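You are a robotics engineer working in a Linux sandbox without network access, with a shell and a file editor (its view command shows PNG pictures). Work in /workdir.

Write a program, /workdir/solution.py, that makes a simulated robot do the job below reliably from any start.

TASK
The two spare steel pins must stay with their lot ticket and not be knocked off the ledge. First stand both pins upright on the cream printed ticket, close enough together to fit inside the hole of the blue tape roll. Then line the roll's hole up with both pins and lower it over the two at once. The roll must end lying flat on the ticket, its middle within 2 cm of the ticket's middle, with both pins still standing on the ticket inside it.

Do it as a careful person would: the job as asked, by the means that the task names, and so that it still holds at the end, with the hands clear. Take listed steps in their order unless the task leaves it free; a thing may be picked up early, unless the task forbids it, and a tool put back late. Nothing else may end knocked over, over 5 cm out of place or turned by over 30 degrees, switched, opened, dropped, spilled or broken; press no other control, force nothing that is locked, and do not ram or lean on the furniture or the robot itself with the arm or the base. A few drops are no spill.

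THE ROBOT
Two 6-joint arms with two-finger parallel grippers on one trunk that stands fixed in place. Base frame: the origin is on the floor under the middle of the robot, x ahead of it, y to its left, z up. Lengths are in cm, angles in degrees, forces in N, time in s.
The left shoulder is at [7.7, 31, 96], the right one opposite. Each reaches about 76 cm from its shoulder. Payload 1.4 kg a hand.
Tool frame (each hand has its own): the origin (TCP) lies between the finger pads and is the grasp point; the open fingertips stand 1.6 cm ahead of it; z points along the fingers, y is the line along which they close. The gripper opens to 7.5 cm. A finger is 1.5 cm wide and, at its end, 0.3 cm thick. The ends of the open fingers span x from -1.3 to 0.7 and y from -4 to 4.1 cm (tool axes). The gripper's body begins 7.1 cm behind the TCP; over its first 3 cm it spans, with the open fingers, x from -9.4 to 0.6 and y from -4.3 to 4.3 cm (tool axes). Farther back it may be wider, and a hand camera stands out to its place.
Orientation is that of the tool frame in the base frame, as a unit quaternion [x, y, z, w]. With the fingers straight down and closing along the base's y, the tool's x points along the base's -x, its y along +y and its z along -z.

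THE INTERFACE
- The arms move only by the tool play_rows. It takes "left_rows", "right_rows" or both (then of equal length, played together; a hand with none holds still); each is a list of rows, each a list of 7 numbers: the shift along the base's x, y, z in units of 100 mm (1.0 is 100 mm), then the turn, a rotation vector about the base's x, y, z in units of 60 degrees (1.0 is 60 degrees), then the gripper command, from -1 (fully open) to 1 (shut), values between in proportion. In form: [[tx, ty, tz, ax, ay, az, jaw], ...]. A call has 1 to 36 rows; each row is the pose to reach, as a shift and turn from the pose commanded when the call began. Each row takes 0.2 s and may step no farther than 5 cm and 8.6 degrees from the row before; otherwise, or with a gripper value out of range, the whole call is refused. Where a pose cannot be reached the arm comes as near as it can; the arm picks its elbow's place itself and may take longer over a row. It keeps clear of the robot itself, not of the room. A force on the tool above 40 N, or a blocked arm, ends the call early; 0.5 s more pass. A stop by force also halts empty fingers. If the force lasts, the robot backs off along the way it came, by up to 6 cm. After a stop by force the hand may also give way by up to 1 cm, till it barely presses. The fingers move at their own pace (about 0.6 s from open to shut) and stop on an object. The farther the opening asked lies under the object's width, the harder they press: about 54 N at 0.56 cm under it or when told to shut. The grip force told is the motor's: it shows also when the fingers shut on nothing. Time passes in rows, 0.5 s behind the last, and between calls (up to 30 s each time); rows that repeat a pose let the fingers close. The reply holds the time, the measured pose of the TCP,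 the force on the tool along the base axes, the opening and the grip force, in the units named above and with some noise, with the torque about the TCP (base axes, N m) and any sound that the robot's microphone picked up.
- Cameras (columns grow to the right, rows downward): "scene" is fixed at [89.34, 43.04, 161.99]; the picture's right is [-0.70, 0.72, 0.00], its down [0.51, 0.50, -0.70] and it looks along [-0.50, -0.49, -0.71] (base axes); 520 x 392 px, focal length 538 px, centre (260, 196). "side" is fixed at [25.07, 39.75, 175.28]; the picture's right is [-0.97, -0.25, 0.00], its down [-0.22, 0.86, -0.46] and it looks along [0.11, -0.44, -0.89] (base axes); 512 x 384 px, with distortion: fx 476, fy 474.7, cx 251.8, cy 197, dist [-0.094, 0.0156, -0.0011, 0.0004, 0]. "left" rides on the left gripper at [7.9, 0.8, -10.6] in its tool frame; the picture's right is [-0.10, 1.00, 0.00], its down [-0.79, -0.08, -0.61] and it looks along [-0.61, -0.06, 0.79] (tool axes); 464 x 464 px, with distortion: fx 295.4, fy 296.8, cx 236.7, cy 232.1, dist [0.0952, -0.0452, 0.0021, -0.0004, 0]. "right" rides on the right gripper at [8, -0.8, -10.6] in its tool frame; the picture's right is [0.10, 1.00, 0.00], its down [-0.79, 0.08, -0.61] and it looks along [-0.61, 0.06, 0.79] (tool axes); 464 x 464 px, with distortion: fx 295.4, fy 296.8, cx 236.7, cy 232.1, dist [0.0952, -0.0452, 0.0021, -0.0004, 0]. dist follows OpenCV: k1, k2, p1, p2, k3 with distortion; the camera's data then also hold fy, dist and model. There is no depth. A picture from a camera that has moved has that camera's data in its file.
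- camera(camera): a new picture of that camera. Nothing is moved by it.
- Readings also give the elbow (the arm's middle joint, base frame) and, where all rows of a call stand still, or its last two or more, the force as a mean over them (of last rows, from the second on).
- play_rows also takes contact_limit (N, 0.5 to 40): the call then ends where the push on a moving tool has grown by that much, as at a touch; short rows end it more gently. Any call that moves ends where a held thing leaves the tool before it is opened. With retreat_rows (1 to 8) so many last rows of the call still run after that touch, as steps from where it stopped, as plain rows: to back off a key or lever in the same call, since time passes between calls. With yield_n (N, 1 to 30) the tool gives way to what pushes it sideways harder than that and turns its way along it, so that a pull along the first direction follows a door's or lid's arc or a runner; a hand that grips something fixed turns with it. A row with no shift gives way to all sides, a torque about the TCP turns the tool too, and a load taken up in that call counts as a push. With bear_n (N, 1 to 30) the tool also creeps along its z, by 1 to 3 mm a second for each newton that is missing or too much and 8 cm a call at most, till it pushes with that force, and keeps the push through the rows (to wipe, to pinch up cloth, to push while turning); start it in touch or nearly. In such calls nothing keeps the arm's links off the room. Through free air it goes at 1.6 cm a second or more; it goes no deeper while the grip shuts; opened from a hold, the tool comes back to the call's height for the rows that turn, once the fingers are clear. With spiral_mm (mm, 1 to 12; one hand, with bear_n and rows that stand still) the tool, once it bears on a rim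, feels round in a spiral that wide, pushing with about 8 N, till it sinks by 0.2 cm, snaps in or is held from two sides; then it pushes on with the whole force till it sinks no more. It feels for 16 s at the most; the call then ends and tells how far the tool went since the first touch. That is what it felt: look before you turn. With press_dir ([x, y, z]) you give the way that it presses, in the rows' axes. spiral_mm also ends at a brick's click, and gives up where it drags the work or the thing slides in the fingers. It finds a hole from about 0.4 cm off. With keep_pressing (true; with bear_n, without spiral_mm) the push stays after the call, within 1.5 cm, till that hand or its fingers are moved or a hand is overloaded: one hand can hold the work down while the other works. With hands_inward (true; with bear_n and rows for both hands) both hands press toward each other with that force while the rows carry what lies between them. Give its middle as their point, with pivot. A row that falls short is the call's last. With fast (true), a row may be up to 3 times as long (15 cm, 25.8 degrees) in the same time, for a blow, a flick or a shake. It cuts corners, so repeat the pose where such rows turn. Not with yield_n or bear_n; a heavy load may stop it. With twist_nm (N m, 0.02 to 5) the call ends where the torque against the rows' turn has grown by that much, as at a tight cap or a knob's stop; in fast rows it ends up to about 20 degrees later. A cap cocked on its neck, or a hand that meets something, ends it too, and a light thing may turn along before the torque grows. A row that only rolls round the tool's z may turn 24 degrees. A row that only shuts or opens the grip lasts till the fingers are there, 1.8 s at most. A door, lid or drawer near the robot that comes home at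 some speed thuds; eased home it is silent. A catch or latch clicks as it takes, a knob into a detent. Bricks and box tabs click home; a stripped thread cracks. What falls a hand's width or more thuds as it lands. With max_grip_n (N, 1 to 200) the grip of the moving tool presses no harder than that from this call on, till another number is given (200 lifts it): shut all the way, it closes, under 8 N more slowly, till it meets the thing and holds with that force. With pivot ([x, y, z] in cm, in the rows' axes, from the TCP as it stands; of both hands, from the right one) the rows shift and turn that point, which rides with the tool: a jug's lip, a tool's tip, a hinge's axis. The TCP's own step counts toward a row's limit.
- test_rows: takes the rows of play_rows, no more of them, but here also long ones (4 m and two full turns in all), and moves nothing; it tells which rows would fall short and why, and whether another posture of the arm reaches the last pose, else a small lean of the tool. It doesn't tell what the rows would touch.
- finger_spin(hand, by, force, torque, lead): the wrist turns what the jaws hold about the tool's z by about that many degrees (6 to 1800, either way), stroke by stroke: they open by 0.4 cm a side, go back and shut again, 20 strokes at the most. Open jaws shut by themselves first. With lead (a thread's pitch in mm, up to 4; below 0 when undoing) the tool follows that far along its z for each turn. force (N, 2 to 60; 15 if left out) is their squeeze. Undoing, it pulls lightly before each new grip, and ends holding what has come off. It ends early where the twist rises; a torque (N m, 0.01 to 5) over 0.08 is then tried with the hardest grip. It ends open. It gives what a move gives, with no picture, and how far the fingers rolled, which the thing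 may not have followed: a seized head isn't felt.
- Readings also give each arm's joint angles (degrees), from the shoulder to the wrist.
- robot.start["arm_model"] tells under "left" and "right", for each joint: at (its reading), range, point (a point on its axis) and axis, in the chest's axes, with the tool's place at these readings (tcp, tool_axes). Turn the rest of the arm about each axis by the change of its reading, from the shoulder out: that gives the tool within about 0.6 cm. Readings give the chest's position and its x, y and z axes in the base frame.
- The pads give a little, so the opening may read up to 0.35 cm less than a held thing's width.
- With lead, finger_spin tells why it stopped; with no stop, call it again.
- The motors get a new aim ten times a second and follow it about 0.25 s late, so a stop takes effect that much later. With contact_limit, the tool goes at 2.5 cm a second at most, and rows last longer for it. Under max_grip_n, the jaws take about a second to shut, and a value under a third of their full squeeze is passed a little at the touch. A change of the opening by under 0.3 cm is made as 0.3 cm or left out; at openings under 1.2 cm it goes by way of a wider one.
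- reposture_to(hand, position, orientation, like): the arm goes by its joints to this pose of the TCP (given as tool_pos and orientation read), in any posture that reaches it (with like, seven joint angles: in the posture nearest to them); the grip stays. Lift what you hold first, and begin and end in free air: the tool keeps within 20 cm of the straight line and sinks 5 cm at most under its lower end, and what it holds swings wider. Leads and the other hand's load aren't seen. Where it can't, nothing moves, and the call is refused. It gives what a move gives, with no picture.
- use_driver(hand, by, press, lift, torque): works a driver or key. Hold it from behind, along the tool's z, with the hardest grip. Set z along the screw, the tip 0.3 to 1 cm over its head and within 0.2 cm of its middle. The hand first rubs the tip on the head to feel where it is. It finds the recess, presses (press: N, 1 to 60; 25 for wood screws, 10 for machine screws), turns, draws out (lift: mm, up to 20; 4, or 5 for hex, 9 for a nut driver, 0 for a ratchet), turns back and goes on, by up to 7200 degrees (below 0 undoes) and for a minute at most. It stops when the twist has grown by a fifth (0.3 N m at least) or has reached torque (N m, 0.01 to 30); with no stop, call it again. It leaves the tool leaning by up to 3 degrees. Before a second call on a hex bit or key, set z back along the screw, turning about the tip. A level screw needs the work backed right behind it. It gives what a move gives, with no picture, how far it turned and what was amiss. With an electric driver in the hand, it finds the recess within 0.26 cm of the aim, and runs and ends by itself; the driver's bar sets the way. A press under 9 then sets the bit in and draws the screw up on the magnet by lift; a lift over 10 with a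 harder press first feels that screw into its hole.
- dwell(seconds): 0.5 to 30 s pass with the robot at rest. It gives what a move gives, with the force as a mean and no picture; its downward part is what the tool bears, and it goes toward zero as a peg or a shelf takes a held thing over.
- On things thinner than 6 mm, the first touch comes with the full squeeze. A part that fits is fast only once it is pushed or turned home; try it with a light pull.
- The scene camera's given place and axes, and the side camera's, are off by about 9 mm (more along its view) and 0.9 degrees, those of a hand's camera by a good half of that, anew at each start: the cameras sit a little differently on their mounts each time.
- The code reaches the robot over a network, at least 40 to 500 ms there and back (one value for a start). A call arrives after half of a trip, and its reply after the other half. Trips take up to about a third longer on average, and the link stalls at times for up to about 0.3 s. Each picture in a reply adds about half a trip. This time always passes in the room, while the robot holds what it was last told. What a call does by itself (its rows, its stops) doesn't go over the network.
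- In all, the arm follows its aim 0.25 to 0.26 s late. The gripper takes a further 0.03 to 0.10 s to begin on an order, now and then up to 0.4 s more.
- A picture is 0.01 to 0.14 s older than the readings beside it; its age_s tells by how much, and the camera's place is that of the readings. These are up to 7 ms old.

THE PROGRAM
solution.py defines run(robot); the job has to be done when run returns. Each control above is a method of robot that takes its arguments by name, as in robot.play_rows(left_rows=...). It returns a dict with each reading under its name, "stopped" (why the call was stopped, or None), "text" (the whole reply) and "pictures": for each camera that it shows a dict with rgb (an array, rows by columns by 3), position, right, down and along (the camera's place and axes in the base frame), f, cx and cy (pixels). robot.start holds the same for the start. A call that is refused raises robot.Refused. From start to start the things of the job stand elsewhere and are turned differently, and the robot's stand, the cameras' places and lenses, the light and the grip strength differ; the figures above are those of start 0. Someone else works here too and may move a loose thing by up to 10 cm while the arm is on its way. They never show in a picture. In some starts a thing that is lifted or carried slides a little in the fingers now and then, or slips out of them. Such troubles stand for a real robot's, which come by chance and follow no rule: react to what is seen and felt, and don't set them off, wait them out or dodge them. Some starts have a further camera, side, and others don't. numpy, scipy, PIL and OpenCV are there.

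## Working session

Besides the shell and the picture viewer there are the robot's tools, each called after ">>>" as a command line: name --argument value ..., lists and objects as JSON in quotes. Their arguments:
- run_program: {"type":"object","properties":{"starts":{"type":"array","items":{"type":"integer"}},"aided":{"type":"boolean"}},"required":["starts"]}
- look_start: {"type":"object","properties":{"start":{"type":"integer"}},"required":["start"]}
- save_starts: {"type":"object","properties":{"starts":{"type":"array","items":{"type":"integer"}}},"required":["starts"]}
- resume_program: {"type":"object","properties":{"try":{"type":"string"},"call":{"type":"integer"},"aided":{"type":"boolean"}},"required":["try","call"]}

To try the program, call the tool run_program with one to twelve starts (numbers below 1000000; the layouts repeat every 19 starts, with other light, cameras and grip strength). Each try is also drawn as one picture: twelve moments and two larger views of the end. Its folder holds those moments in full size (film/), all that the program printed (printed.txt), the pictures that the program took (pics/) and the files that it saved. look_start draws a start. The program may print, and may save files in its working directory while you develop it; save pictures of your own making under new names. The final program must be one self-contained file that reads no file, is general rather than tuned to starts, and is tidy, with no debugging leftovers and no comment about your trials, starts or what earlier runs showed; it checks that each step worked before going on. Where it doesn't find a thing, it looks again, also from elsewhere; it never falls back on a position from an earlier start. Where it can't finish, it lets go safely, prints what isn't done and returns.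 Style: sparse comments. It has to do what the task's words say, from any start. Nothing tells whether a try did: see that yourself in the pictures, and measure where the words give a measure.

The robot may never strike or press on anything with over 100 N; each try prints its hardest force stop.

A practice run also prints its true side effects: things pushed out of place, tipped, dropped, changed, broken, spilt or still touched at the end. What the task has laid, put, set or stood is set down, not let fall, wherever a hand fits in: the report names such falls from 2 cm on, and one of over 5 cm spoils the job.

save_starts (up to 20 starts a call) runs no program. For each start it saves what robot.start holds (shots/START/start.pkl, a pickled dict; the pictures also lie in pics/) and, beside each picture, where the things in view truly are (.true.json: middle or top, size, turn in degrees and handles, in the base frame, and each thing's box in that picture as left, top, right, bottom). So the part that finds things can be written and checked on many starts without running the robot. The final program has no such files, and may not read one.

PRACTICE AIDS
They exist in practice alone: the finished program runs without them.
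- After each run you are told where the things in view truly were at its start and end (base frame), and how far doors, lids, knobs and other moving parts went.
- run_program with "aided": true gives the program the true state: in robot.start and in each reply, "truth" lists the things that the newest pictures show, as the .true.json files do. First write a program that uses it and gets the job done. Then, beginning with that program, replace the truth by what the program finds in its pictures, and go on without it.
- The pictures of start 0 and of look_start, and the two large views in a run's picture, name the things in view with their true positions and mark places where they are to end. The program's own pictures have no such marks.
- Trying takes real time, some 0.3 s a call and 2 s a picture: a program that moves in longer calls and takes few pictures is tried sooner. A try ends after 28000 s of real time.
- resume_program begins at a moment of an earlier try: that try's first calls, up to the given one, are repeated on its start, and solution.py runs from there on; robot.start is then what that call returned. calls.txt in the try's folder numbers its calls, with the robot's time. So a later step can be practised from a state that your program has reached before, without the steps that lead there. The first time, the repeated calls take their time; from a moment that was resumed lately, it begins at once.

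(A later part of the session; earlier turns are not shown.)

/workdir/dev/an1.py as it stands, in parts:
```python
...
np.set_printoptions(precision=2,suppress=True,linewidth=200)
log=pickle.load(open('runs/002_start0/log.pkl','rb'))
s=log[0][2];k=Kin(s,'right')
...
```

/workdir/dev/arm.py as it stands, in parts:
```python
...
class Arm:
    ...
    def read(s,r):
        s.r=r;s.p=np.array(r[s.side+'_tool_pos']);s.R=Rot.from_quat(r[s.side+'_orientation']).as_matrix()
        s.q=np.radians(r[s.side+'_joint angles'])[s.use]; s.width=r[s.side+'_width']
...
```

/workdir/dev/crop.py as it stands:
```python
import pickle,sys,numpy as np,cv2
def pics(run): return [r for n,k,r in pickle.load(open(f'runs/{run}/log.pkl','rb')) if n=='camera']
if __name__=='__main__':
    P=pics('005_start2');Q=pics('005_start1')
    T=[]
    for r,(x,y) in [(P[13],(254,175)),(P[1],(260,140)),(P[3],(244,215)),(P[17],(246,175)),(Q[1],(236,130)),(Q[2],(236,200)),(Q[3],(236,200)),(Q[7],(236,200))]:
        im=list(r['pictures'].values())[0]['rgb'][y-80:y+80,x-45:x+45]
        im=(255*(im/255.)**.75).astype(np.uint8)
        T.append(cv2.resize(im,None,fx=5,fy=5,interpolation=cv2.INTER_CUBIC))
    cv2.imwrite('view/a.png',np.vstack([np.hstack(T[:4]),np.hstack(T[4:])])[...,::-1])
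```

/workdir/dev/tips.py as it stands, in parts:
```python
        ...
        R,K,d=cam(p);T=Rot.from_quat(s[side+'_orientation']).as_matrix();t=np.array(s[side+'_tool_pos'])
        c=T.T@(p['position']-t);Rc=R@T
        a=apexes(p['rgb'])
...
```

```bash
cd /workdir; cat > dev/fing3.py <<'E'
import sys;sys.path.insert(0,'dev')
from crop import *
Q=pics('006_start1')
T=[]
for r in Q[1:]:
    im=r['pictures']['left']['rgb'][60:360,90:390]
    im=(255*np.clip(im/200.,0,1)**.6).astype(np.uint8)
    T.append(cv2.resize(im,None,fx=2,fy=2,interpolation=cv2.INTER_CUBIC))
cv2.imwrite('view/a.png',np.hstack(T)[...,::-1])
E
python3 dev/fing3.py
```

```text
(no output)
```

View /workdir/view/a.png

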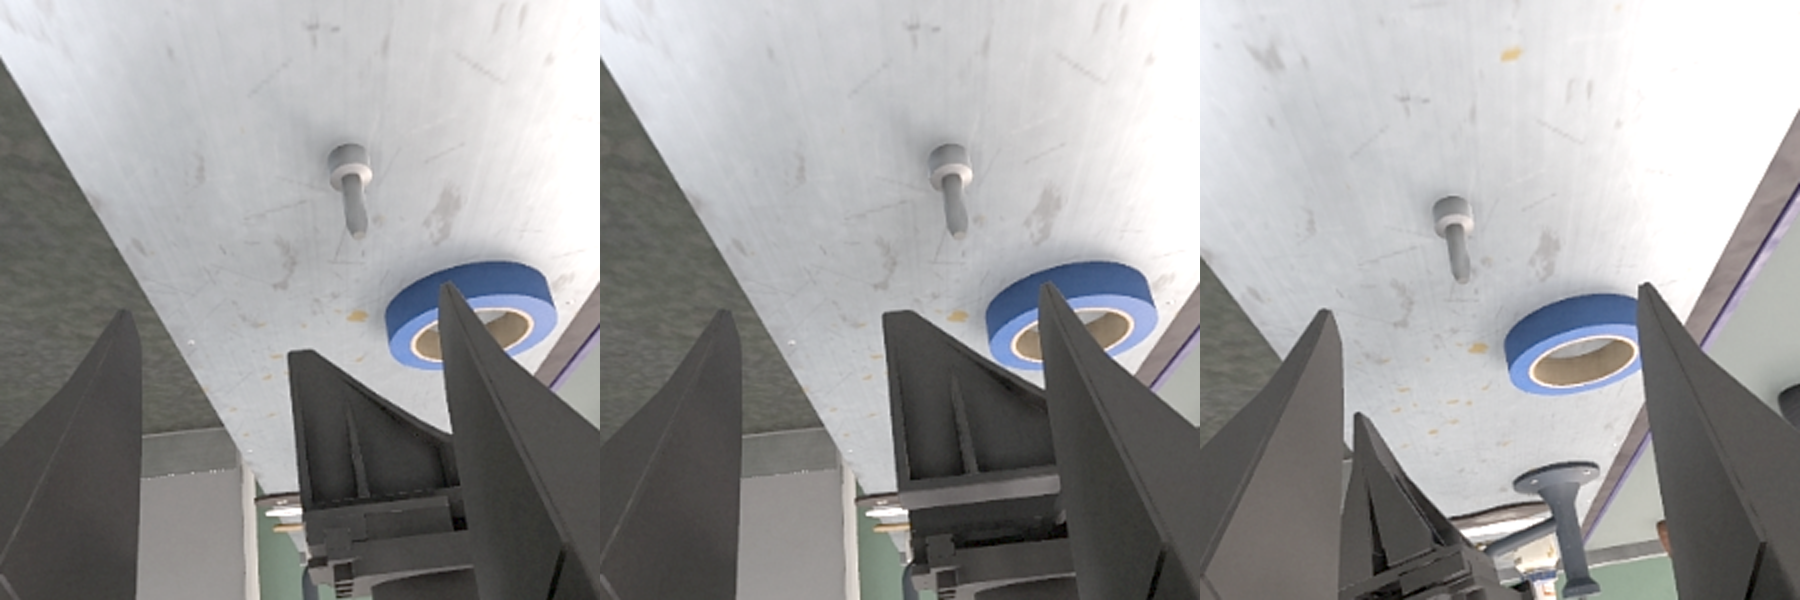

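```bash
cd /workdir; cat > dev/vis.py <<'E'
import numpy as np, cv2
from scipy.spatial.transform import Rotation as Rot
def rotv(v): return Rot.from_rotvec(v).as_matrix()
def logr(R): return Rot.from_matrix(R).as_rotvec()
def unit(v): return v/np.linalg.norm(v,axis=-1,keepdims=True)
UP=np.array([0,0,1.])
BRIGHT,DARK,WARM,COLD,ANY=(1,0),(-1,0),(0,1),(0,-1),(0,0)
class Picture:
    def __init__(s,shot):
        s.rgb=shot['rgb']; s.size=np.array(s.rgb.shape[1::-1])
        s.focal=np.array([shot['f'],shot.get('fy',shot['f'])]); s.centre=np.array([shot['cx'],shot['cy']])
        s.dist=np.zeros(5) if shot.get('dist') is None else np.array(shot['dist'],float)
        s.eye=np.array(shot['position'],float)
        s.axes=Rot.from_matrix(np.array([shot['right'],shot['down'],shot['along']])).as_matrix()
        im=cv2.GaussianBlur(s.rgb.astype(np.float32),(0,0),.7)
        s.im=np.dstack([im.mean(2),(im[...,0]-im[...,2])/(im[...,0]+im[...,2]+20)])
        s.hidden=np.zeros(s.rgb.shape[:2],np.uint8)
    def pixels(s,P):
        z=np.maximum(P[...,2],.5); x,y=P[...,0]/z,P[...,1]/z
        r2=np.minimum(x*x+y*y,1.6); k1,k2,p1,p2,k3=s.dist
        k=1+r2*(k1+r2*(k2+r2*k3))
        return np.stack([x*k+2*p1*x*y+p2*(r2+2*x*x),y*k+p1*(r2+2*y*y)+2*p2*x*y],-1)*s.focal+s.centre
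    def project(s,P): return s.pixels((P-s.eye)@s.axes.T)
    def sample(s,uv,im=None):
        im=s.im if im is None else im
        m=uv.reshape(len(uv),-1,2).astype(np.float32)
        return cv2.remap(im,m,None,cv2.INTER_LINEAR,borderMode=cv2.BORDER_REPLICATE).reshape(uv.shape[:-1]+im.shape[2:])
    def shows(s,uv,mask=None):
        ij=np.clip(np.round(uv),0,s.size-1).astype(int)
        return (uv>2).all(-1)&(uv<s.size-3).all(-1)&((s.hidden if mask is None else mask)[ij[...,1],ij[...,0]]==0)
    def edges(s,uv,n,kind,reach):
        t=np.arange(-reach-1.5,reach+1.6,.5); along=n[:,::-1]*[1,-1]
        prof=s.sample(uv[:,None,None]+t[None,:,None,None]*n[:,None,None]+np.array([-1,0,1.])[None,None,:,None]*along[:,None,None]).mean(2)
        d=prof[:,4:]-prof[:,:-4]; t=t[2:-2]
        d[...,0]/=prof[...,0].mean(1,keepdims=True)+15; d[...,1]*=3
        g=(d*kind[:,None]).sum(-1)
        g=np.where(kind[:,1:]==0,np.maximum(g,.6*np.linalg.norm(d*[1,.5],axis=-1)),g)
        peak=(g[:,1:-1]>=g[:,:-2])&(g[:,1:-1]>g[:,2:])
        k=np.argmax(peak*np.sqrt(np.maximum(g[:,1:-1],0))*np.exp(-.5*(t[1:-1]/reach)**2),1)+1
        i=np.arange(len(k)); a,b,c=g[i,k-1],g[i,k],g[i,k+1]
        off=t[k]+.25*np.clip((a-c)/np.minimum(a-2*b+c,-1e-6),-1,1)
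        return off,np.clip((b-.025)/.06,0,1)*peak[i,k-1]
def line(a,b,n,kind):
    a,b=np.array(a,float),np.array(b,float); t=(np.arange(n)+.5)[:,None]/n
    return np.c_[a+t*(b-a),np.tile([*unit(b-a),*kind],(n,1))]
def arc(r,z,a,b,n,kind):
    t=np.radians(a+(b-a)*(np.arange(n)+.5)/n); c,s,o=np.cos(t),np.sin(t),np.ones(n)
    return np.c_[r*c,r*s,z*o,-s,c,0*o,kind[0]*o,kind[1]*o]
def flanks(r0,z0,r1,z1,n,kind,eye):
    c=np.clip((r0+(r1-r0)/(z1-z0)*(eye[1]-z0))/eye[0],-.9,.9); s=np.sqrt(1-c*c)
    return np.r_[line((r0*c,r0*s,z0),(r1*c,r1*s,z1),n,kind),line((r1*c,-r1*s,z1),(r0*c,-r0*s,z0),n,kind)]
def facing(base,axis,eye):
    d=eye-base; h=d@axis; x=d-h*axis; r=np.linalg.norm(x); x=x/r
    return np.array([x,np.cross(axis,x),axis]),(r,h)
def placed(c,base,frame): return np.c_[c[:,:3]@frame+base,c[:,3:6]@frame,c[:,6:]]
PIN=dict(r=.99,h=1.2,neck=1.4,rs=.495,sh=4.0,rt=.3,top=4.5)
def pin_outline(base,axis,eye,G=PIN):
    F,e=facing(base,axis,eye)
    return placed(np.r_[arc(G['r'],0,-80,80,12,BRIGHT),flanks(G['r'],0,G['r'],G['h'],5,BRIGHT,e),arc(G['r'],G['h'],-80,80,12,DARK),
        arc(G['r'],G['h'],95,135,3,ANY),arc(G['r'],G['h'],-135,-95,3,ANY),arc(G['rs'],G['neck'],-70,70,6,BRIGHT),
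        flanks(G['rs'],G['neck']+.1,G['rs'],G['sh'],12,BRIGHT,e),flanks(G['rs'],G['sh'],G['rt'],G['top'],2,BRIGHT,e),
        arc(G['rt'],G['top'],-60,60,4,DARK),arc(G['rt'],G['top'],120,240,4,ANY)],base,F)
ROLL=dict(r=5.6,core=4.1,h=2.5)
def roll_outline(base,axis,eye,G=ROLL):
    F,e=facing(base,axis,eye); a=np.degrees(np.arccos(min(G['r']/e[0],.95)))
    return placed(np.r_[arc(G['r'],0,-a+3,a-3,30,WARM),arc(G['r'],G['h'],a+3,357-a,40,WARM),arc(G['r'],G['h'],-a+5,a-5,20,DARK),
        arc(G['core'],G['h'],0,360,60,COLD),flanks(G['r'],.1,G['r'],G['h']-.1,4,WARM,e)],base,F)
def ticket_outline(mid,yaw):
    c=np.array([[6,-3.75,0],[6,3.75,0],[-6,3.75,0],[-6,-3.75,0]])
    return placed(np.vstack([line(c[i],c[(i+1)%4],(18,28)[i%2],COLD) for i in range(4)]),mid,rotv([0,0,yaw]).T)
FING=dict(t0=.22,t1=.62,z1=-1.4,t2=1.8,xf=-.7,x2=-2.3,x3=-4.1)
def finger_outline(width,G=FING):
    y=width/2; X,Z=.5,1.55
    c=np.r_[line((X,y+G['t2'],-4.3),(X,y+G['t1'],G['z1']),8,BRIGHT),line((X,y+G['t1'],G['z1']),(X,y+G['t0'],Z),12,BRIGHT),line((X,y+G['t0']-.05,Z),(X,y+.05,Z),4,BRIGHT),
        line((X,y,Z),(G['xf'],y,Z),4,BRIGHT),line((G['xf'],y,Z),(G['x2'],y,0),8,BRIGHT),line((G['x2'],y,0),(G['x3'],y,-2.2),8,BRIGHT)]
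    return np.r_[c,c*[1,-1,1,-1,1,-1,1,1]]
def hide_fingers(pic,eye,axes,width,grow=5):
    for sg in (1,-1):
        for part in ([(.5,.25,1.55),(-.7,.25,1.55),(.5,.65,-1.4),(-3.4,.6,-1.4)],[(.5,.65,-1.4),(-3.4,.6,-1.4),(.5,2.4,-5.8),(-9,2.4,-5.8)]):
            P=np.array(part); P=np.r_[P,P*[1,0,1]]; P[:,1]=sg*(P[:,1]+width/2)
            cv2.fillConvexPoly(pic.hidden,cv2.convexHull(pic.pixels((P-eye)@axes.T).round().astype(np.int32)),1)
    pic.hidden[345:]=1
    pic.hidden=cv2.dilate(pic.hidden,np.ones((grow,grow),np.uint8))
def fit(pic,model,x0,cov,reaches=(6,4,3,2,2),start=None,noise=1.,mask=None):
    """model(x) gives outline rows in camera axes."""
    x=np.array(x0 if start is None else start,float); info=np.linalg.inv(cov); h=np.sqrt(np.minimum(np.diag(cov),1))*1e-3
    for reach in reaches:
        c=model(x); uv=pic.pixels(c[:,:3]); t=unit(pic.pixels(c[:,:3]+.01*c[:,3:6])-uv); n=t[:,::-1]*[-1,1]
        off,w=pic.edges(uv,n,c[:,6:],reach); seen=pic.shows(uv,mask); w=w*seen
        J=np.stack([((pic.pixels(model(x+d)[:,:3])-uv)*n).sum(1)/d.sum() for d in np.diag(h)],1)
        dx=np.zeros(len(x))
        for k in (1,.6,.4,.3):
            W=w/(1+((off-J@dx)/(k*reach))**2)**2/noise**2
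            H=J.T@(J*W[:,None])+info
            dx=np.linalg.solve(H,J.T@(W*off)+info@(x0-x))
        x=x+dx
    res=off-J@dx
    good=w*(abs(res)<1.)
    pic.last=(uv,n,off,w,res,seen)
    return x,np.linalg.inv(H),good.sum()/max(seen.sum(),1),seen.mean()
def to_cam(c,eye,axes): return np.c_[(c[:,:3]-eye)@axes.T,c[:,3:6]@axes.T,c[:,6:]]
def contrast(pic,c,shifts,gap):
    """mean clipped contrast across an outline (camera axes) for many shifts"""
    P=c[:,:3]+shifts[:,None]
    uv=pic.pixels(P); t=unit(pic.pixels(P+.01*c[:,3:6])-uv); n=t[...,::-1]*[-1,1]
    a,b=pic.sample(uv+gap*n),pic.sample(uv-gap*n)
    d=a-b; d[...,0]/=(a[...,0]+b[...,0])/2+15; d[...,1]*=3
    return (np.clip((d*c[:,6:]).sum(-1),-.3,.3)*pic.shows(uv)).mean(1)/.3
def grid(*ax): return np.stack(np.meshgrid(*ax,indexing='ij'),-1).reshape(-1,len(ax))
def draw(pic,scale=2):
    im=cv2.resize(pic.rgb,None,fx=scale,fy=scale,interpolation=cv2.INTER_CUBIC).copy()
    uv,n,off,w,res,seen=pic.last
    for p,ww,r,s in zip(uv,w,res,seen):
        if s: cv2.circle(im,tuple(np.round((p+.5)*scale-.5).astype(int).tolist()),1,(0,255,0) if ww>.3 and abs(r)<1 else (255,0,0),-1)
    return im
E
cat > dev/calf.py <<'E'
import sys;sys.path.insert(0,'dev')
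from vis import *
import pickle
np.set_printoptions(precision=2,suppress=True,linewidth=200,floatmode='fixed',sign=' ')
def shots(run):
    last=None
    for n,k,r in pickle.load(open(f'runs/{run}/log.pkl','rb')):
        if 'left_tool_pos' in r:last=r
        if n=='camera':
            side,p=list(r['pictures'].items())[0]
            if side in('left','right'):
                pic=Picture(p);pic.side=side;pic.tag=r.get('tag','');pic.truth=r.get('truth')
                T=Rot.from_quat(last[side+'_orientation']).as_matrix();t=np.array(last[side+'_tool_pos'])
                pic.T,pic.t,pic.width,pic.q=T,t,last[side+'_width'],last[side+'_joint angles']
                pic.meye=T.T@(pic.eye-t);pic.maxes=pic.axes@T
                yield pic
def calib(pic,G=FING):
    c=finger_outline(pic.width,G)
    sh=grid(np.arange(-1.3,1.31,.1),np.arange(-1.3,1.31,.1),np.arange(-2.4,2.5,.3))
    sc=contrast(pic,to_cam(c,pic.meye,pic.maxes),sh,2.)
    s0=sh[np.argmax(sc)]
    model=lambda x:to_cam(c,pic.meye+x[:3],pic.maxes@rotv(x[3:]))
    return fit(pic,model,np.zeros(6),np.diag(np.r_[[.6]*3,[.006]*3]**2),start=np.r_[-s0@pic.maxes,0,0,0],reaches=(4,3,2,2))
if __name__=='__main__':
    T=[]
    for run in ['005_start0','005_start1','005_start2','005_start3']:
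        for pic in shots(run):
            if pic.tag in('pin hover','tape hover'):
                x,C,q,s=calib(pic)
                print(run,pic.side,pic.tag,pic.meye,x[:3],np.degrees(x[3:]),'%.2f'%q)
                if len(T)<8: T.append(draw(pic,3)[540:900,240:1140])
    cv2.imwrite('view/a.png',np.vstack([np.hstack(T[i:i+2]) for i in range(0,8,2)])[...,::-1])
E
python3 dev/calf.py
```

```text
005_start0 left pin hover [  7.87   0.81 -10.60] [ 0.23 -0.46  0.26] [-0.29 -0.25  0.10] 0.57
005_start0 right pin hover [  8.07  -0.88 -10.66] [-0.74 -0.05  0.43] [ 0.15 -0.18 -0.09] 0.57
005_start0 right tape hover [  8.06  -0.90 -10.66] [-0.75 -0.05  0.40] [ 0.32 -0.18 -0.17] 0.65
005_start1 left pin hover [  7.87   0.85 -10.60] [ 0.14  0.13  0.10] [ 0.23 -0.20 -0.07] 0.62
005_start1 left pin hover [  7.90   0.88 -10.65] [ 0.12  0.13  0.11] [ 0.17 -0.31 -0.10] 0.72
005_start1 right tape hover [  7.95  -0.93 -10.62] [-0.10 -0.05 -0.09] [-0.45 -0.23  0.22] 0.61
005_start1 left tape hover [  7.92   0.90 -10.63] [ 0.07  0.08  0.10] [ 0.22 -0.40  0.06] 0.72
005_start2 right pin hover [  8.02  -0.89 -10.66] [-0.98  0.02  0.48] [-0.15 -0.19  0.10] 0.55
005_start2 right pin hover [  7.98  -0.89 -10.63] [-0.91  0.01  0.39] [-0.22 -0.26  0.14] 0.57
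005_start2 right tape hover [  8.00  -0.89 -10.63] [-0.93 -0.01  0.42] [-0.21 -0.19  0.15] 0.53
005_start3 left pin hover [  7.98   0.73 -10.66] [-0.49  0.06  0.52] [-0.02 -0.21  0.03] 0.54
005_start3 left pin hover [  7.90   0.70 -10.65] [-0.42  0.09  0.49] [ 0.02 -0.19  0.01] 0.55
005_start3 right tape hover [  7.97  -0.71 -10.62] [ 0.05 -0.62 -0.76] [-0.61 -0.22  0.21] 0.69
```

```bash
cd /workdir; cat > dev/calf2.py <<'E'
import sys;sys.path.insert(0,'dev')
from calf import *
from scipy.optimize import least_squares
def outline(width,g):
    y=width/2; X,Z=.5,1.55
    t0,t1,z1,t2,xf,zf,x2,x3,ti,xm=g
    c=np.r_[line((X,y+t2,-4.3),(X,y+t1,z1),8,BRIGHT),line((X,y+t1,z1),(X,y+t0,Z),12,BRIGHT),line((X,y+t0-.04,Z),(X,y+.04+ti,Z),3,BRIGHT),
        line((X,y+ti,Z),(xf,y+ti,zf),3,BRIGHT),line((xf,y+ti,zf),(x2,y+ti,0),8,BRIGHT),line((x2,y+ti,0),(x3,y+ti,-2.2),8,BRIGHT)]
    return np.r_[c,c*[1,-1,1,-1,1,-1,1,1]]
g=np.array([.22,.62,-1.4,1.8,-.7,1.55,-2.3,-4.1,0,0]);g0=g.copy()
pics=[];cams={}
for run in ['002_start0','005_start0','005_start1','005_start2','005_start3']:
    for pic in shots(run):
        if pic.tag in('pin hover','tape hover','pin above','pin at','pin after') or run[:3]=='002' and pic.width>1.5:
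            key=(run[-1],pic.side)
            if key not in cams: cams[key]=(len(cams),pic.meye,pic.maxes,calib(pic)[0])
            pic.k=key;pics.append(pic)
X=np.r_[g,np.concatenate([v[3] for v in cams.values()])]
def model(X,pic):
    i,e,A,_=cams[pic.k];x=X[10+6*i:16+6*i]
    return to_cam(outline(pic.width,X[:10]),e+x[:3],A@rotv(x[3:]))
for reach in (3,2,2):
    M=[]
    for pic in pics:
        c=model(X,pic);uv=pic.pixels(c[:,:3]);t=unit(pic.pixels(c[:,:3]+.01*c[:,3:6])-uv);n=t[:,::-1]*[-1,1]
        off,w=pic.edges(uv,n,c[:,6:],reach);M.append((uv+off[:,None]*n,n,w))
    f=lambda X:np.concatenate([((pic.pixels(model(X,pic)[:,:3])-u)*n).sum(1)*w for pic,(u,n,w) in zip(pics,M)]+[(X[:10]-g0)/1.,(X[10:].reshape(-1,6)/[.6,.6,.6,.006,.006,.006]).ravel()*2])
    X=least_squares(f,X,loss='cauchy',f_scale=.5,max_nfev=8).x
    print(np.round(X[:10],3).tolist(),np.median(abs(f(X))))
for k,v in cams.items(): x=X[10+6*v[0]:16+6*v[0]];print(k,x[:3],np.degrees(x[3:]))
r=f(X)[:len(pics)*84].reshape(len(pics),84);print(np.median(r,0))
E
time python3 dev/calf2.py
```

```text
[0.168, 0.68, -1.345, 1.878, -0.748, 1.669, -2.228, -4.012, 0.023, -0.0] 0.3157041309304095
[0.169, 0.681, -1.345, 1.881, -0.748, 1.67, -2.227, -4.011, 0.024, -0.0] 0.2807401909086992
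[0.252, 0.722, -1.232, 1.954, -0.692, 1.782, -2.199, -3.691, 0.031, -0.0] 0.1526086099820086
('0', 'right') [-0.70 -0.01  0.41] [ 0.25 -0.66 -0.49]
('0', 'left') [ 0.19 -0.46  0.18] [-0.37 -1.35  0.20]
('1', 'left') [ 0.18  0.12  0.04] [ 0.23 -0.92  0.03]
('1', 'right') [-0.08 -0.05 -0.10] [-0.49 -0.86  0.25]
('2', 'right') [-1.00 -0.04  0.36] [-0.00 -1.26  0.27]
('3', 'left') [-0.51  0.01  0.43] [ 0.05 -1.30  0.29]
('3', 'right') [ 0.06 -0.62 -0.79] [-0.72 -0.88  0.25]
[-0.06 -0.02  0.01  0.03 -0.01 -0.02 -0.04 -0.07 -0.02  0.07  0.08  0.04  0.02  0.03 -0.06 -0.08 -0.07 -0.12 -0.07  0.39 -0.06  0.00  0.00 -0.39 -0.28  0.05  0.17  0.11  0.02 -0.02 -0.10 -0.13 -0.18
 -0.12 -0.04  0.08  0.13  0.11  0.16  0.11  0.15  0.13  0.01  0.03 -0.00  0.03  0.02 -0.02 -0.03 -0.03 -0.00  0.14  0.13  0.09  0.06  0.01 -0.04 -0.08 -0.06 -0.14 -0.14  0.35 -0.14 -0.08  0.00 -0.55
 -0.39  0.03  0.14  0.02 -0.04 -0.01 -0.15 -0.17 -0.16 -0.17 -0.01  0.08  0.19  0.24  0.36  0.46  0.52  0.54]
real	0m9.468s
user	0m10.136s
sys	0m0.551s
```

```bash
cd /workdir; sed -i 's#\[.6,.6,.6,.006,.006,.006\]).ravel()\*2\]#[.6,.6,.6,.006,.006,.006]).ravel()*2,X[10:].reshape(-1,6)[:,3:].mean(0)*3e4]#; s/max_nfev=8/max_nfev=30,x_scale="jac"/; s/loss=.cauchy./loss="soft_l1"/' dev/calf2.py; time python3 dev/calf2.py
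```

```text
[0.223, 0.73, -1.247, 2.002, -0.703, 1.684, -2.153, -3.501, 0.044, -0.0] 0.15423885425631656
[0.263, 0.753, -1.155, 2.07, -0.612, 1.677, -2.064, -3.442, 0.025, 0.0] 0.13814137924841274
[0.267, 0.75, -1.15, 2.072, -0.609, 1.673, -2.06, -3.433, 0.024, 0.0] 0.13187158814460334
('0', 'right') [-0.48 -0.04  0.48] [ 0.39  0.33 -0.46]
('0', 'left') [ 0.44 -0.40  0.28] [-0.45 -0.27 -0.01]
('1', 'left') [ 0.44  0.18  0.14] [ 0.06  0.19 -0.13]
('1', 'right') [ 0.16 -0.09 -0.04] [-0.05  0.11  0.01]
('2', 'right') [-0.79 -0.14  0.44] [ 0.28 -0.32  0.54]
('3', 'left') [-0.27  0.07  0.52] [-0.10 -0.22  0.14]
('3', 'right') [ 0.35 -0.67 -0.74] [-0.13  0.19 -0.10]
[ 0.08  0.06  0.06  0.04  0.03  0.03  0.03 -0.02 -0.08  0.02  0.01  0.00 -0.01  0.01 -0.02 -0.02 -0.04 -0.06 -0.06  0.04 -0.00  0.12  0.34 -0.24 -0.01  0.12  0.13 -0.00 -0.02 -0.01 -0.07 -0.11 -0.09
 -0.02  0.07  0.10  0.08  0.01  0.01  0.01 -0.13 -0.08  0.00 -0.06 -0.02 -0.02 -0.00  0.01 -0.01  0.01 -0.04  0.06  0.07  0.06  0.03  0.02  0.04  0.01  0.04 -0.02  0.01  0.06 -0.06 -0.02  0.15 -0.35
 -0.19 -0.01 -0.03 -0.09 -0.09 -0.14 -0.13 -0.09 -0.16 -0.02  0.05  0.06  0.14  0.17  0.29  0.33  0.34  0.40]
real	0m28.795s
user	0m31.963s
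sys	0m0.612s
```

```bash
cd /workdir; python3 - <<'E'
s=open('dev/vis.py').read()
a=s.index('FING=');b=s.index('def hide_fingers')
s=s[:a]+'''FING=None
def finger_outline(width,G=None):
    y=width/2
    P=[(.5,y+2.07,-4.3),(.5,y+.75,-1.15),(.5,y+.267,1.55),(.5,y+.024,1.55),(-.61,y+.024,1.67),(-2.06,y+.024,0),(-3.43,y+.024,-2.2)]
    c=np.vstack([line(a,b,n,BRIGHT) for a,b,n in zip(P,P[1:],(8,12,3,3,8,8))])
    return np.r_[c,c*[1,-1,1,-1,1,-1,1,1]]
'''+s[b:]
open('dev/vis.py','w').write(s)
E
cat > dev/err.py <<'E'
import sys;sys.path.insert(0,'dev')
from calf import *
def prep(run):
    cal={};out=[]
    for pic in shots(run):
        if pic.side not in cal:
            x=calib(pic)[0];cal[pic.side]=(pic.meye,pic.maxes,pic.meye+x[:3],pic.maxes@rotv(x[3:]))
        e0,A0,e,A=cal[pic.side]
        pic.T=pic.axes.T@A0; pic.t=pic.eye-pic.T@e0; pic.meye,pic.maxes=e,A
        hide_fingers(pic,e,A,pic.width); out.append(pic)
    return out
def campose(pic,x):
    T=rotv(x[3:6])@pic.T
    return pic.t+x[:3]+T@pic.meye,pic.maxes@T.T
def truth_outline(pic,eye,names,PG=PIN,RG=ROLL):
    cs=[]
    for t in pic.truth:
        b=np.r_[t['centre'][:2],t['foot_top_z'][0]]
        if t['tilt']>1 or b[2]>75.7: continue
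        if 'ticket' in t['name'] and 'ticket' in names: cs.append(ticket_outline(b+[0,0,.08],np.radians(t['yaw'])))
        if 'pin' in t['name'] and 'pin' in names: cs.append(pin_outline(b,UP,eye,PG))
        if 'tape' in t['name'] and 'roll' in names: cs.append(roll_outline(b,UP,eye,RG))
    return np.vstack(cs) if cs else None
def solve(pic,names=('ticket','roll','pin'),x0=None):
    def model(x):
        e,A=campose(pic,x);return to_cam(truth_outline(pic,e,names),e,A)
    cov=np.diag(np.r_[[1.]*3,[.06]*3]**2)
    best=None
    sh=grid(*[np.arange(-2,2.1,.15)]*2,[0.])
    for w in ([np.zeros(3)] if x0 is None else [x0[3:]])+[np.array(v)*.045 for v in [(1,0,0),(-1,0,0),(0,1,0),(0,-1,0),(0,0,1),(0,0,-1)]]:
        x=np.r_[0,0,0,w];e,A=campose(pic,x)
        sc=contrast(pic,model(x)[::2],sh@A.T,3.);x[:3]=-sh[np.argmax(sc)]
        r=fit(pic,model,np.zeros(6),cov,start=x,reaches=(10,8,6,4,3,2,2))
        if best is None or r[2]>best[2]: best=r;last=pic.last
        if r[2]>.85:break
    pic.last=last
    return best
if __name__=='__main__':
    T=[]
    for run in sys.argv[1:]:
        x=None
        for i,pic in enumerate(prep(run)):
            if pic.tag.split()[-1] in ('shut','open','lifted','at') or truth_outline(pic,pic.eye,('ticket','roll')) is None: continue
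            x,C,q,s=solve(pic,x0=x)
            sd=np.sqrt(np.diag(C))
            if q>.6 and sd[3:].max()<.01: print(run[-1],i,pic.side[0],'%-10s'%pic.tag,pic.t.round(),'t',x[:3],'w',np.degrees(x[3:]),'sd',sd[:3].max().round(2),np.degrees(sd[3:]).max().round(2),'q %.2f'%q)
            T.append(draw(pic,1)[:350])
    T=T[:20]+[T[0]*0]*(20-len(T))
    cv2.imwrite('view/a.png',np.vstack([np.hstack(T[i:i+4]) for i in range(0,20,4)])[...,::-1])
E
time python3 dev/err.py 005_start0 005_start1 005_start2 005_start3
```

```text
0 0 l pin hover  [ 39.00  16.00  86.00] t [-0.37  0.21  0.26] w [ 2.03 -1.45 -1.15] sd 0.15 0.38 q 0.65
0 1 l pin above  [ 43.00  14.00  82.00] t [-0.13  0.00  0.11] w [ 1.74 -0.16 -1.61] sd 0.07 0.21 q 0.82
0 5 l pin over   [ 47.00   4.00  85.00] t [ 0.03  0.21 -0.10] w [ 1.43 -0.63 -1.49] sd 0.04 0.15 q 0.85
0 6 l pin lower  [ 47.00   4.00  82.00] t [-0.09  0.01 -0.10] w [ 1.65 -0.22 -1.77] sd 0.03 0.19 q 0.91
0 7 l pin down   [ 47.00   4.00  79.00] t [-0.07  0.06  0.01] w [ 1.85 -0.21 -1.67] sd 0.03 0.17 q 0.92
0 9 l pin after  [ 43.00   6.00  86.00] t [ 0.01  0.14 -0.15] w [ 1.40 -0.49 -1.72] sd 0.05 0.12 q 0.80
0 10 r pin hover  [ 42.00 -14.00  87.00] t [-0.23 -0.30  0.11] w [ 0.81  1.17 -3.24] sd 0.06 0.19 q 0.78
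0 11 r pin above  [ 45.00 -12.00  82.00] t [-0.22 -0.37  0.11] w [ 0.63  1.34 -3.31] sd 0.03 0.11 q 0.74
0 15 r pin over   [ 50.00   2.00  85.00] t [-0.03 -0.29 -0.26] w [-0.66  1.18 -2.68] sd 0.05 0.31 q 0.86
0 16 r pin lower  [ 49.00   2.00  82.00] t [-0.19 -0.17 -0.27] w [-0.69  1.19 -2.31] sd 0.03 0.26 q 0.85
0 17 r pin down   [ 49.00   2.00  79.00] t [-0.19 -0.40 -0.23] w [-0.02  1.26 -2.79] sd 0.02 0.21 q 0.76
0 19 r pin after  [46.00 -1.00 86.00] t [-0.11 -0.30 -0.27] w [ 0.07  1.39 -2.71] sd 0.05 0.26 q 0.85
0 29 r tape after [ 42.00   4.00  86.00] t [-0.21 -0.50 -0.15] w [ 0.36  1.36 -4.07] sd 0.06 0.38 q 0.61
1 0 l pin hover  [ 37.00  31.00  86.00] t [-0.10  0.14  0.20] w [-0.81 -2.48 -0.31] sd 0.15 0.37 q 0.85
1 1 l pin above  [ 41.00  31.00  83.00] t [-0.23  0.08  0.27] w [-0.29 -2.48 -0.60] sd 0.06 0.23 q 0.85
1 5 l pin over   [ 51.00  26.00  85.00] t [-0.12  0.13  0.10] w [-0.87 -2.30 -0.23] sd 0.09 0.53 q 0.88
1 6 l pin lower  [ 51.00  26.00  82.00] t [-0.11  0.05  0.15] w [-0.84 -2.16 -0.31] sd 0.06 0.43 q 0.98
1 7 l pin down   [ 51.00  26.00  79.00] t [-0.11  0.12  0.19] w [-0.89 -2.16 -0.30] sd 0.03 0.23 q 0.94
1 9 l pin after  [ 48.00  26.00  86.00] t [-0.04  0.01  0.14] w [-0.87 -2.17 -0.42] sd 0.06 0.24 q 0.97
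1 10 l pin hover  [46.00 -1.00 86.00] t [-0.25 -0.07  0.26] w [-1.30 -1.66  0.10] sd 0.1 0.31 q 0.93
1 11 l pin above  [49.00 -4.00 83.00] t [-0.19 -0.06  0.21] w [-1.24 -1.41 -0.06] sd 0.05 0.22 q 0.85
1 15 l pin over   [ 55.00  26.00  85.00] t [-0.25 -0.06  0.31] w [-0.69 -2.14 -0.70] sd 0.04 0.19 q 0.91
1 16 l pin lower  [ 55.00  26.00  82.00] t [-0.25  0.01  0.29] w [-0.82 -1.95 -0.61] sd 0.02 0.16 q 0.92
1 17 l pin down   [ 54.00  26.00  79.00] t [-0.21 -0.00  0.33] w [-0.80 -2.12 -0.47] sd 0.01 0.17 q 0.90
1 19 l pin after  [ 51.00  26.00  86.00] t [-0.16  0.02  0.30] w [-0.70 -1.96 -0.60] sd 0.04 0.2 q 0.85
1 25 r tape over  [ 44.00   2.00  85.00] t [ 0.02 -0.45  0.14] w [-2.81  1.16 -1.47] sd 0.24 0.56 q 0.87
1 29 r tape after [41.00 -1.00 86.00] t [ 0.10 -0.79 -0.23] w [-1.72  1.98 -1.96] sd 0.05 0.24 q 0.93
1 39 l tape after [ 49.00  21.00  86.00] t [-0.24  0.15  0.42] w [-0.97 -1.60 -0.64] sd 0.04 0.23 q 0.72
2 6 r pin lower  [56.00 -5.00 82.00] t [ 0.04 -0.40 -0.68] w [-2.22  1.41 -0.63] sd 0.04 0.35 q 0.89
2 7 r pin down   [57.00 -5.00 79.00] t [ 0.04 -0.30 -0.63] w [-2.28  1.39 -0.64] sd 0.03 0.27 q 0.92
2 9 r pin after  [53.00 -7.00 87.00] t [ 0.08 -0.33 -0.70] w [-2.20  1.66 -0.58] sd 0.05 0.24 q 0.95
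2 10 r pin hover  [ 43.00 -20.00  86.00] t [-0.27 -0.39 -0.37] w [-1.60  1.05 -0.97] sd 0.06 0.33 q 0.80
2 11 r pin above  [ 47.00 -19.00  83.00] t [-0.22 -0.39 -0.38] w [-1.72  0.73 -0.84] sd 0.03 0.23 q 0.78
2 15 r pin over   [60.00 -3.00 85.00] t [ 0.10 -0.44 -0.67] w [-2.36  1.55 -0.77] sd 0.04 0.21 q 0.91
2 16 r pin lower  [59.00 -4.00 81.00] t [-0.05 -0.26 -0.65] w [-2.31  1.65 -0.54] sd 0.02 0.16 q 0.88
2 17 r pin down   [60.00 -3.00 79.00] t [-0.07 -0.26 -0.60] w [-2.26  1.53 -0.56] sd 0.01 0.17 q 0.88
2 19 r pin after  [56.00 -5.00 86.00] t [ 0.01 -0.28 -0.75] w [-2.33  1.74 -0.65] sd 0.04 0.21 q 0.94
2 20 r tape hover [ 36.00 -25.00  86.00] t [-0.21 -0.32 -0.30] w [-1.21  1.35 -0.63] sd 0.03 0.16 q 0.79
2 21 r tape above [ 40.00 -25.00  83.00] t [-0.27 -0.12 -0.28] w [-1.19  1.77 -0.43] sd 0.02 0.13 q 0.78
2 25 r tape over  [ 56.00   0.00  84.00] t [ 0.15 -0.61 -0.63] w [-2.35  1.32 -0.80] sd 0.04 0.23 q 0.86
2 26 r tape lower [ 56.00   0.00  81.00] t [ 0.13 -0.55 -0.64] w [-2.33  1.74 -0.81] sd 0.03 0.2 q 0.90
2 27 r tape down  [ 56.00   0.00  78.00] t [-0.03 -0.48 -0.47] w [-2.21  1.78 -0.29] sd 0.02 0.2 q 0.78
2 29 r tape after [52.00 -2.00 86.00] t [ 0.21 -0.59 -0.66] w [-2.36  1.56 -0.75] sd 0.05 0.24 q 0.91
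3 5 l pin over   [ 52.00   3.00  85.00] t [-0.62 -0.38  0.39] w [-5.14 -2.22  1.59] sd 0.08 0.26 q 0.86
3 6 l pin lower  [ 53.00   2.00  82.00] t [-0.72 -0.50  0.51] w [-5.05 -2.44  1.61] sd 0.03 0.18 q 0.85
3 7 l pin down   [ 53.00   3.00  79.00] t [-0.64 -0.56  0.55] w [-5.05 -2.30  1.51] sd 0.02 0.18 q 0.85
3 9 l pin after  [ 49.00   5.00  86.00] t [-0.49 -0.57  0.65] w [-5.04 -1.97  1.66] sd 0.05 0.2 q 0.80
3 10 l pin hover  [ 35.00 -14.00  86.00] t [-1.34 -0.67  0.90] w [-4.71  0.39  1.04] sd 0.13 0.37 q 0.83
3 11 l pin above  [ 37.00 -18.00  83.00] t [-1.43 -0.63  0.67] w [-4.98  0.30  0.96] sd 0.07 0.23 q 0.81
3 15 l pin over   [ 55.00   1.00  85.00] t [-0.90 -0.52  0.82] w [-4.90 -2.10  1.11] sd 0.04 0.15 q 0.81
3 20 r tape hover [ 53.00 -21.00  86.00] t [-0.09 -0.30 -0.02] w [-1.45  1.84  2.59] sd 0.04 0.2 q 0.95
3 25 r tape over  [ 51.00   6.00  84.00] t [ 0.19 -0.46 -0.42] w [-2.23  1.03  3.19] sd 0.04 0.4 q 0.61
3 29 r tape after [ 48.00   3.00  86.00] t [ 0.05 -0.70 -0.18] w [-1.96  0.50  3.93] sd 0.05 0.32 q 0.61
real	0m51.564s
user	0m51.593s
sys	0m0.883s
```

```bash
cd /workdir; cat > dev/geom.py <<'E'
import sys;sys.path.insert(0,'dev')
from err import *
PK=['r','h','neck','rs','sh','rt','top'];RK=['r','core','h']
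res={'pin':[],'roll':[]}
for run in ['005_start0','005_start1','005_start2','005_start3']:
    x=None
    for i,pic in enumerate(prep(run)):
        if pic.tag.split()[-1] not in ('hover','above','after') or truth_outline(pic,pic.eye,('ticket',)) is None: continue
        x,C,q,s=solve(pic,x0=x)
        if q<.75: continue
        tr=pic.truth
        tk=[t for t in tr if 'ticket' in t['name']][0]
        for t in tr:
            if 'ticket' in t['name'] or t['tilt']>1: continue
            kind='pin' if 'pin' in t['name'] else 'roll'
            b=np.r_[t['centre'][:2],t['foot_top_z'][0]]
            if b[2]>75.7 or np.linalg.norm(b-pic.eye)>(24 if kind=='pin' else 32) or (kind=='pin' and 'tape' in pic.tag): continue
            K,G,f=(PK,PIN,pin_outline) if kind=='pin' else (RK,ROLL,roll_outline)
            def model(v):
                e,A=campose(pic,v[:6])
                return to_cam(np.r_[ticket_outline(np.r_[tk['centre'][:2],75.58],np.radians(tk['yaw'])+v[8]),f(b+[v[6],v[7],0],UP,e,dict(zip(K,v[9:])))],e,A)
            v0=np.r_[x,0,0,0,[G[k] for k in K]]
            v,C,q,s=fit(pic,model,v0,np.diag(np.r_[[.5]*3,[.03]*3,.05,.05,.006,[.2]*len(K)]**2),reaches=(3,3,2,2))
            if s>.8 and q>.8: res[kind].append(v[9:]);print(run,i,kind,np.round(v[9:],2),'%.2f'%q)
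for k,v in res.items(): print(k,np.median(v,0).round(3).tolist())
E
time python3 dev/geom.py
```

```text
005_start0 1 pin [ 0.98  1.29  1.39  0.48  3.98  0.32  4.64] 0.86
005_start0 9 pin [ 0.97  1.23  1.34  0.46  3.97  0.29  4.54] 0.83
005_start0 19 pin [ 0.99  1.14  1.25  0.48  3.93  0.27  4.42] 0.91
005_start0 19 pin [ 0.97  1.19  1.29  0.46  3.94  0.26  4.45] 0.91
005_start1 0 pin [ 0.94  1.32  1.44  0.47  3.97  0.30  4.57] 0.93
005_start1 1 pin [ 0.94  1.30  1.42  0.47  3.97  0.29  4.52] 0.94
005_start1 9 pin [ 0.97  1.20  1.30  0.48  3.94  0.29  4.48] 0.98
005_start1 19 pin [ 0.97  1.20  1.29  0.48  3.96  0.29  4.49] 0.90
005_start1 19 pin [ 0.98  1.19  1.33  0.48  3.95  0.30  4.50] 0.88
005_start2 9 pin [ 0.97  1.17  1.27  0.48  3.93  0.27  4.42] 0.96
005_start2 10 pin [ 0.96  1.20  1.31  0.47  3.97  0.28  4.46] 0.81
005_start2 11 pin [ 1.01  1.25  1.37  0.50  4.03  0.29  4.67] 0.86
005_start2 19 pin [ 0.97  1.21  1.31  0.48  3.94  0.28  4.49] 0.95
pin [0.973, 1.199, 1.31, 0.477, 3.959, 0.287, 4.492]
roll nan
numpy/_core/fromnumeric.py:3860: RuntimeWarning: Mean of empty slice.
  return _methods._mean(a, axis=axis, dtype=dtype,
numpy/_core/_methods.py:144: RuntimeWarning: invalid value encountered in scalar divide
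  ret = ret.dtype.type(ret / rcount)

real	0m29.834s
user	0m29.406s
sys	0m0.864s
```

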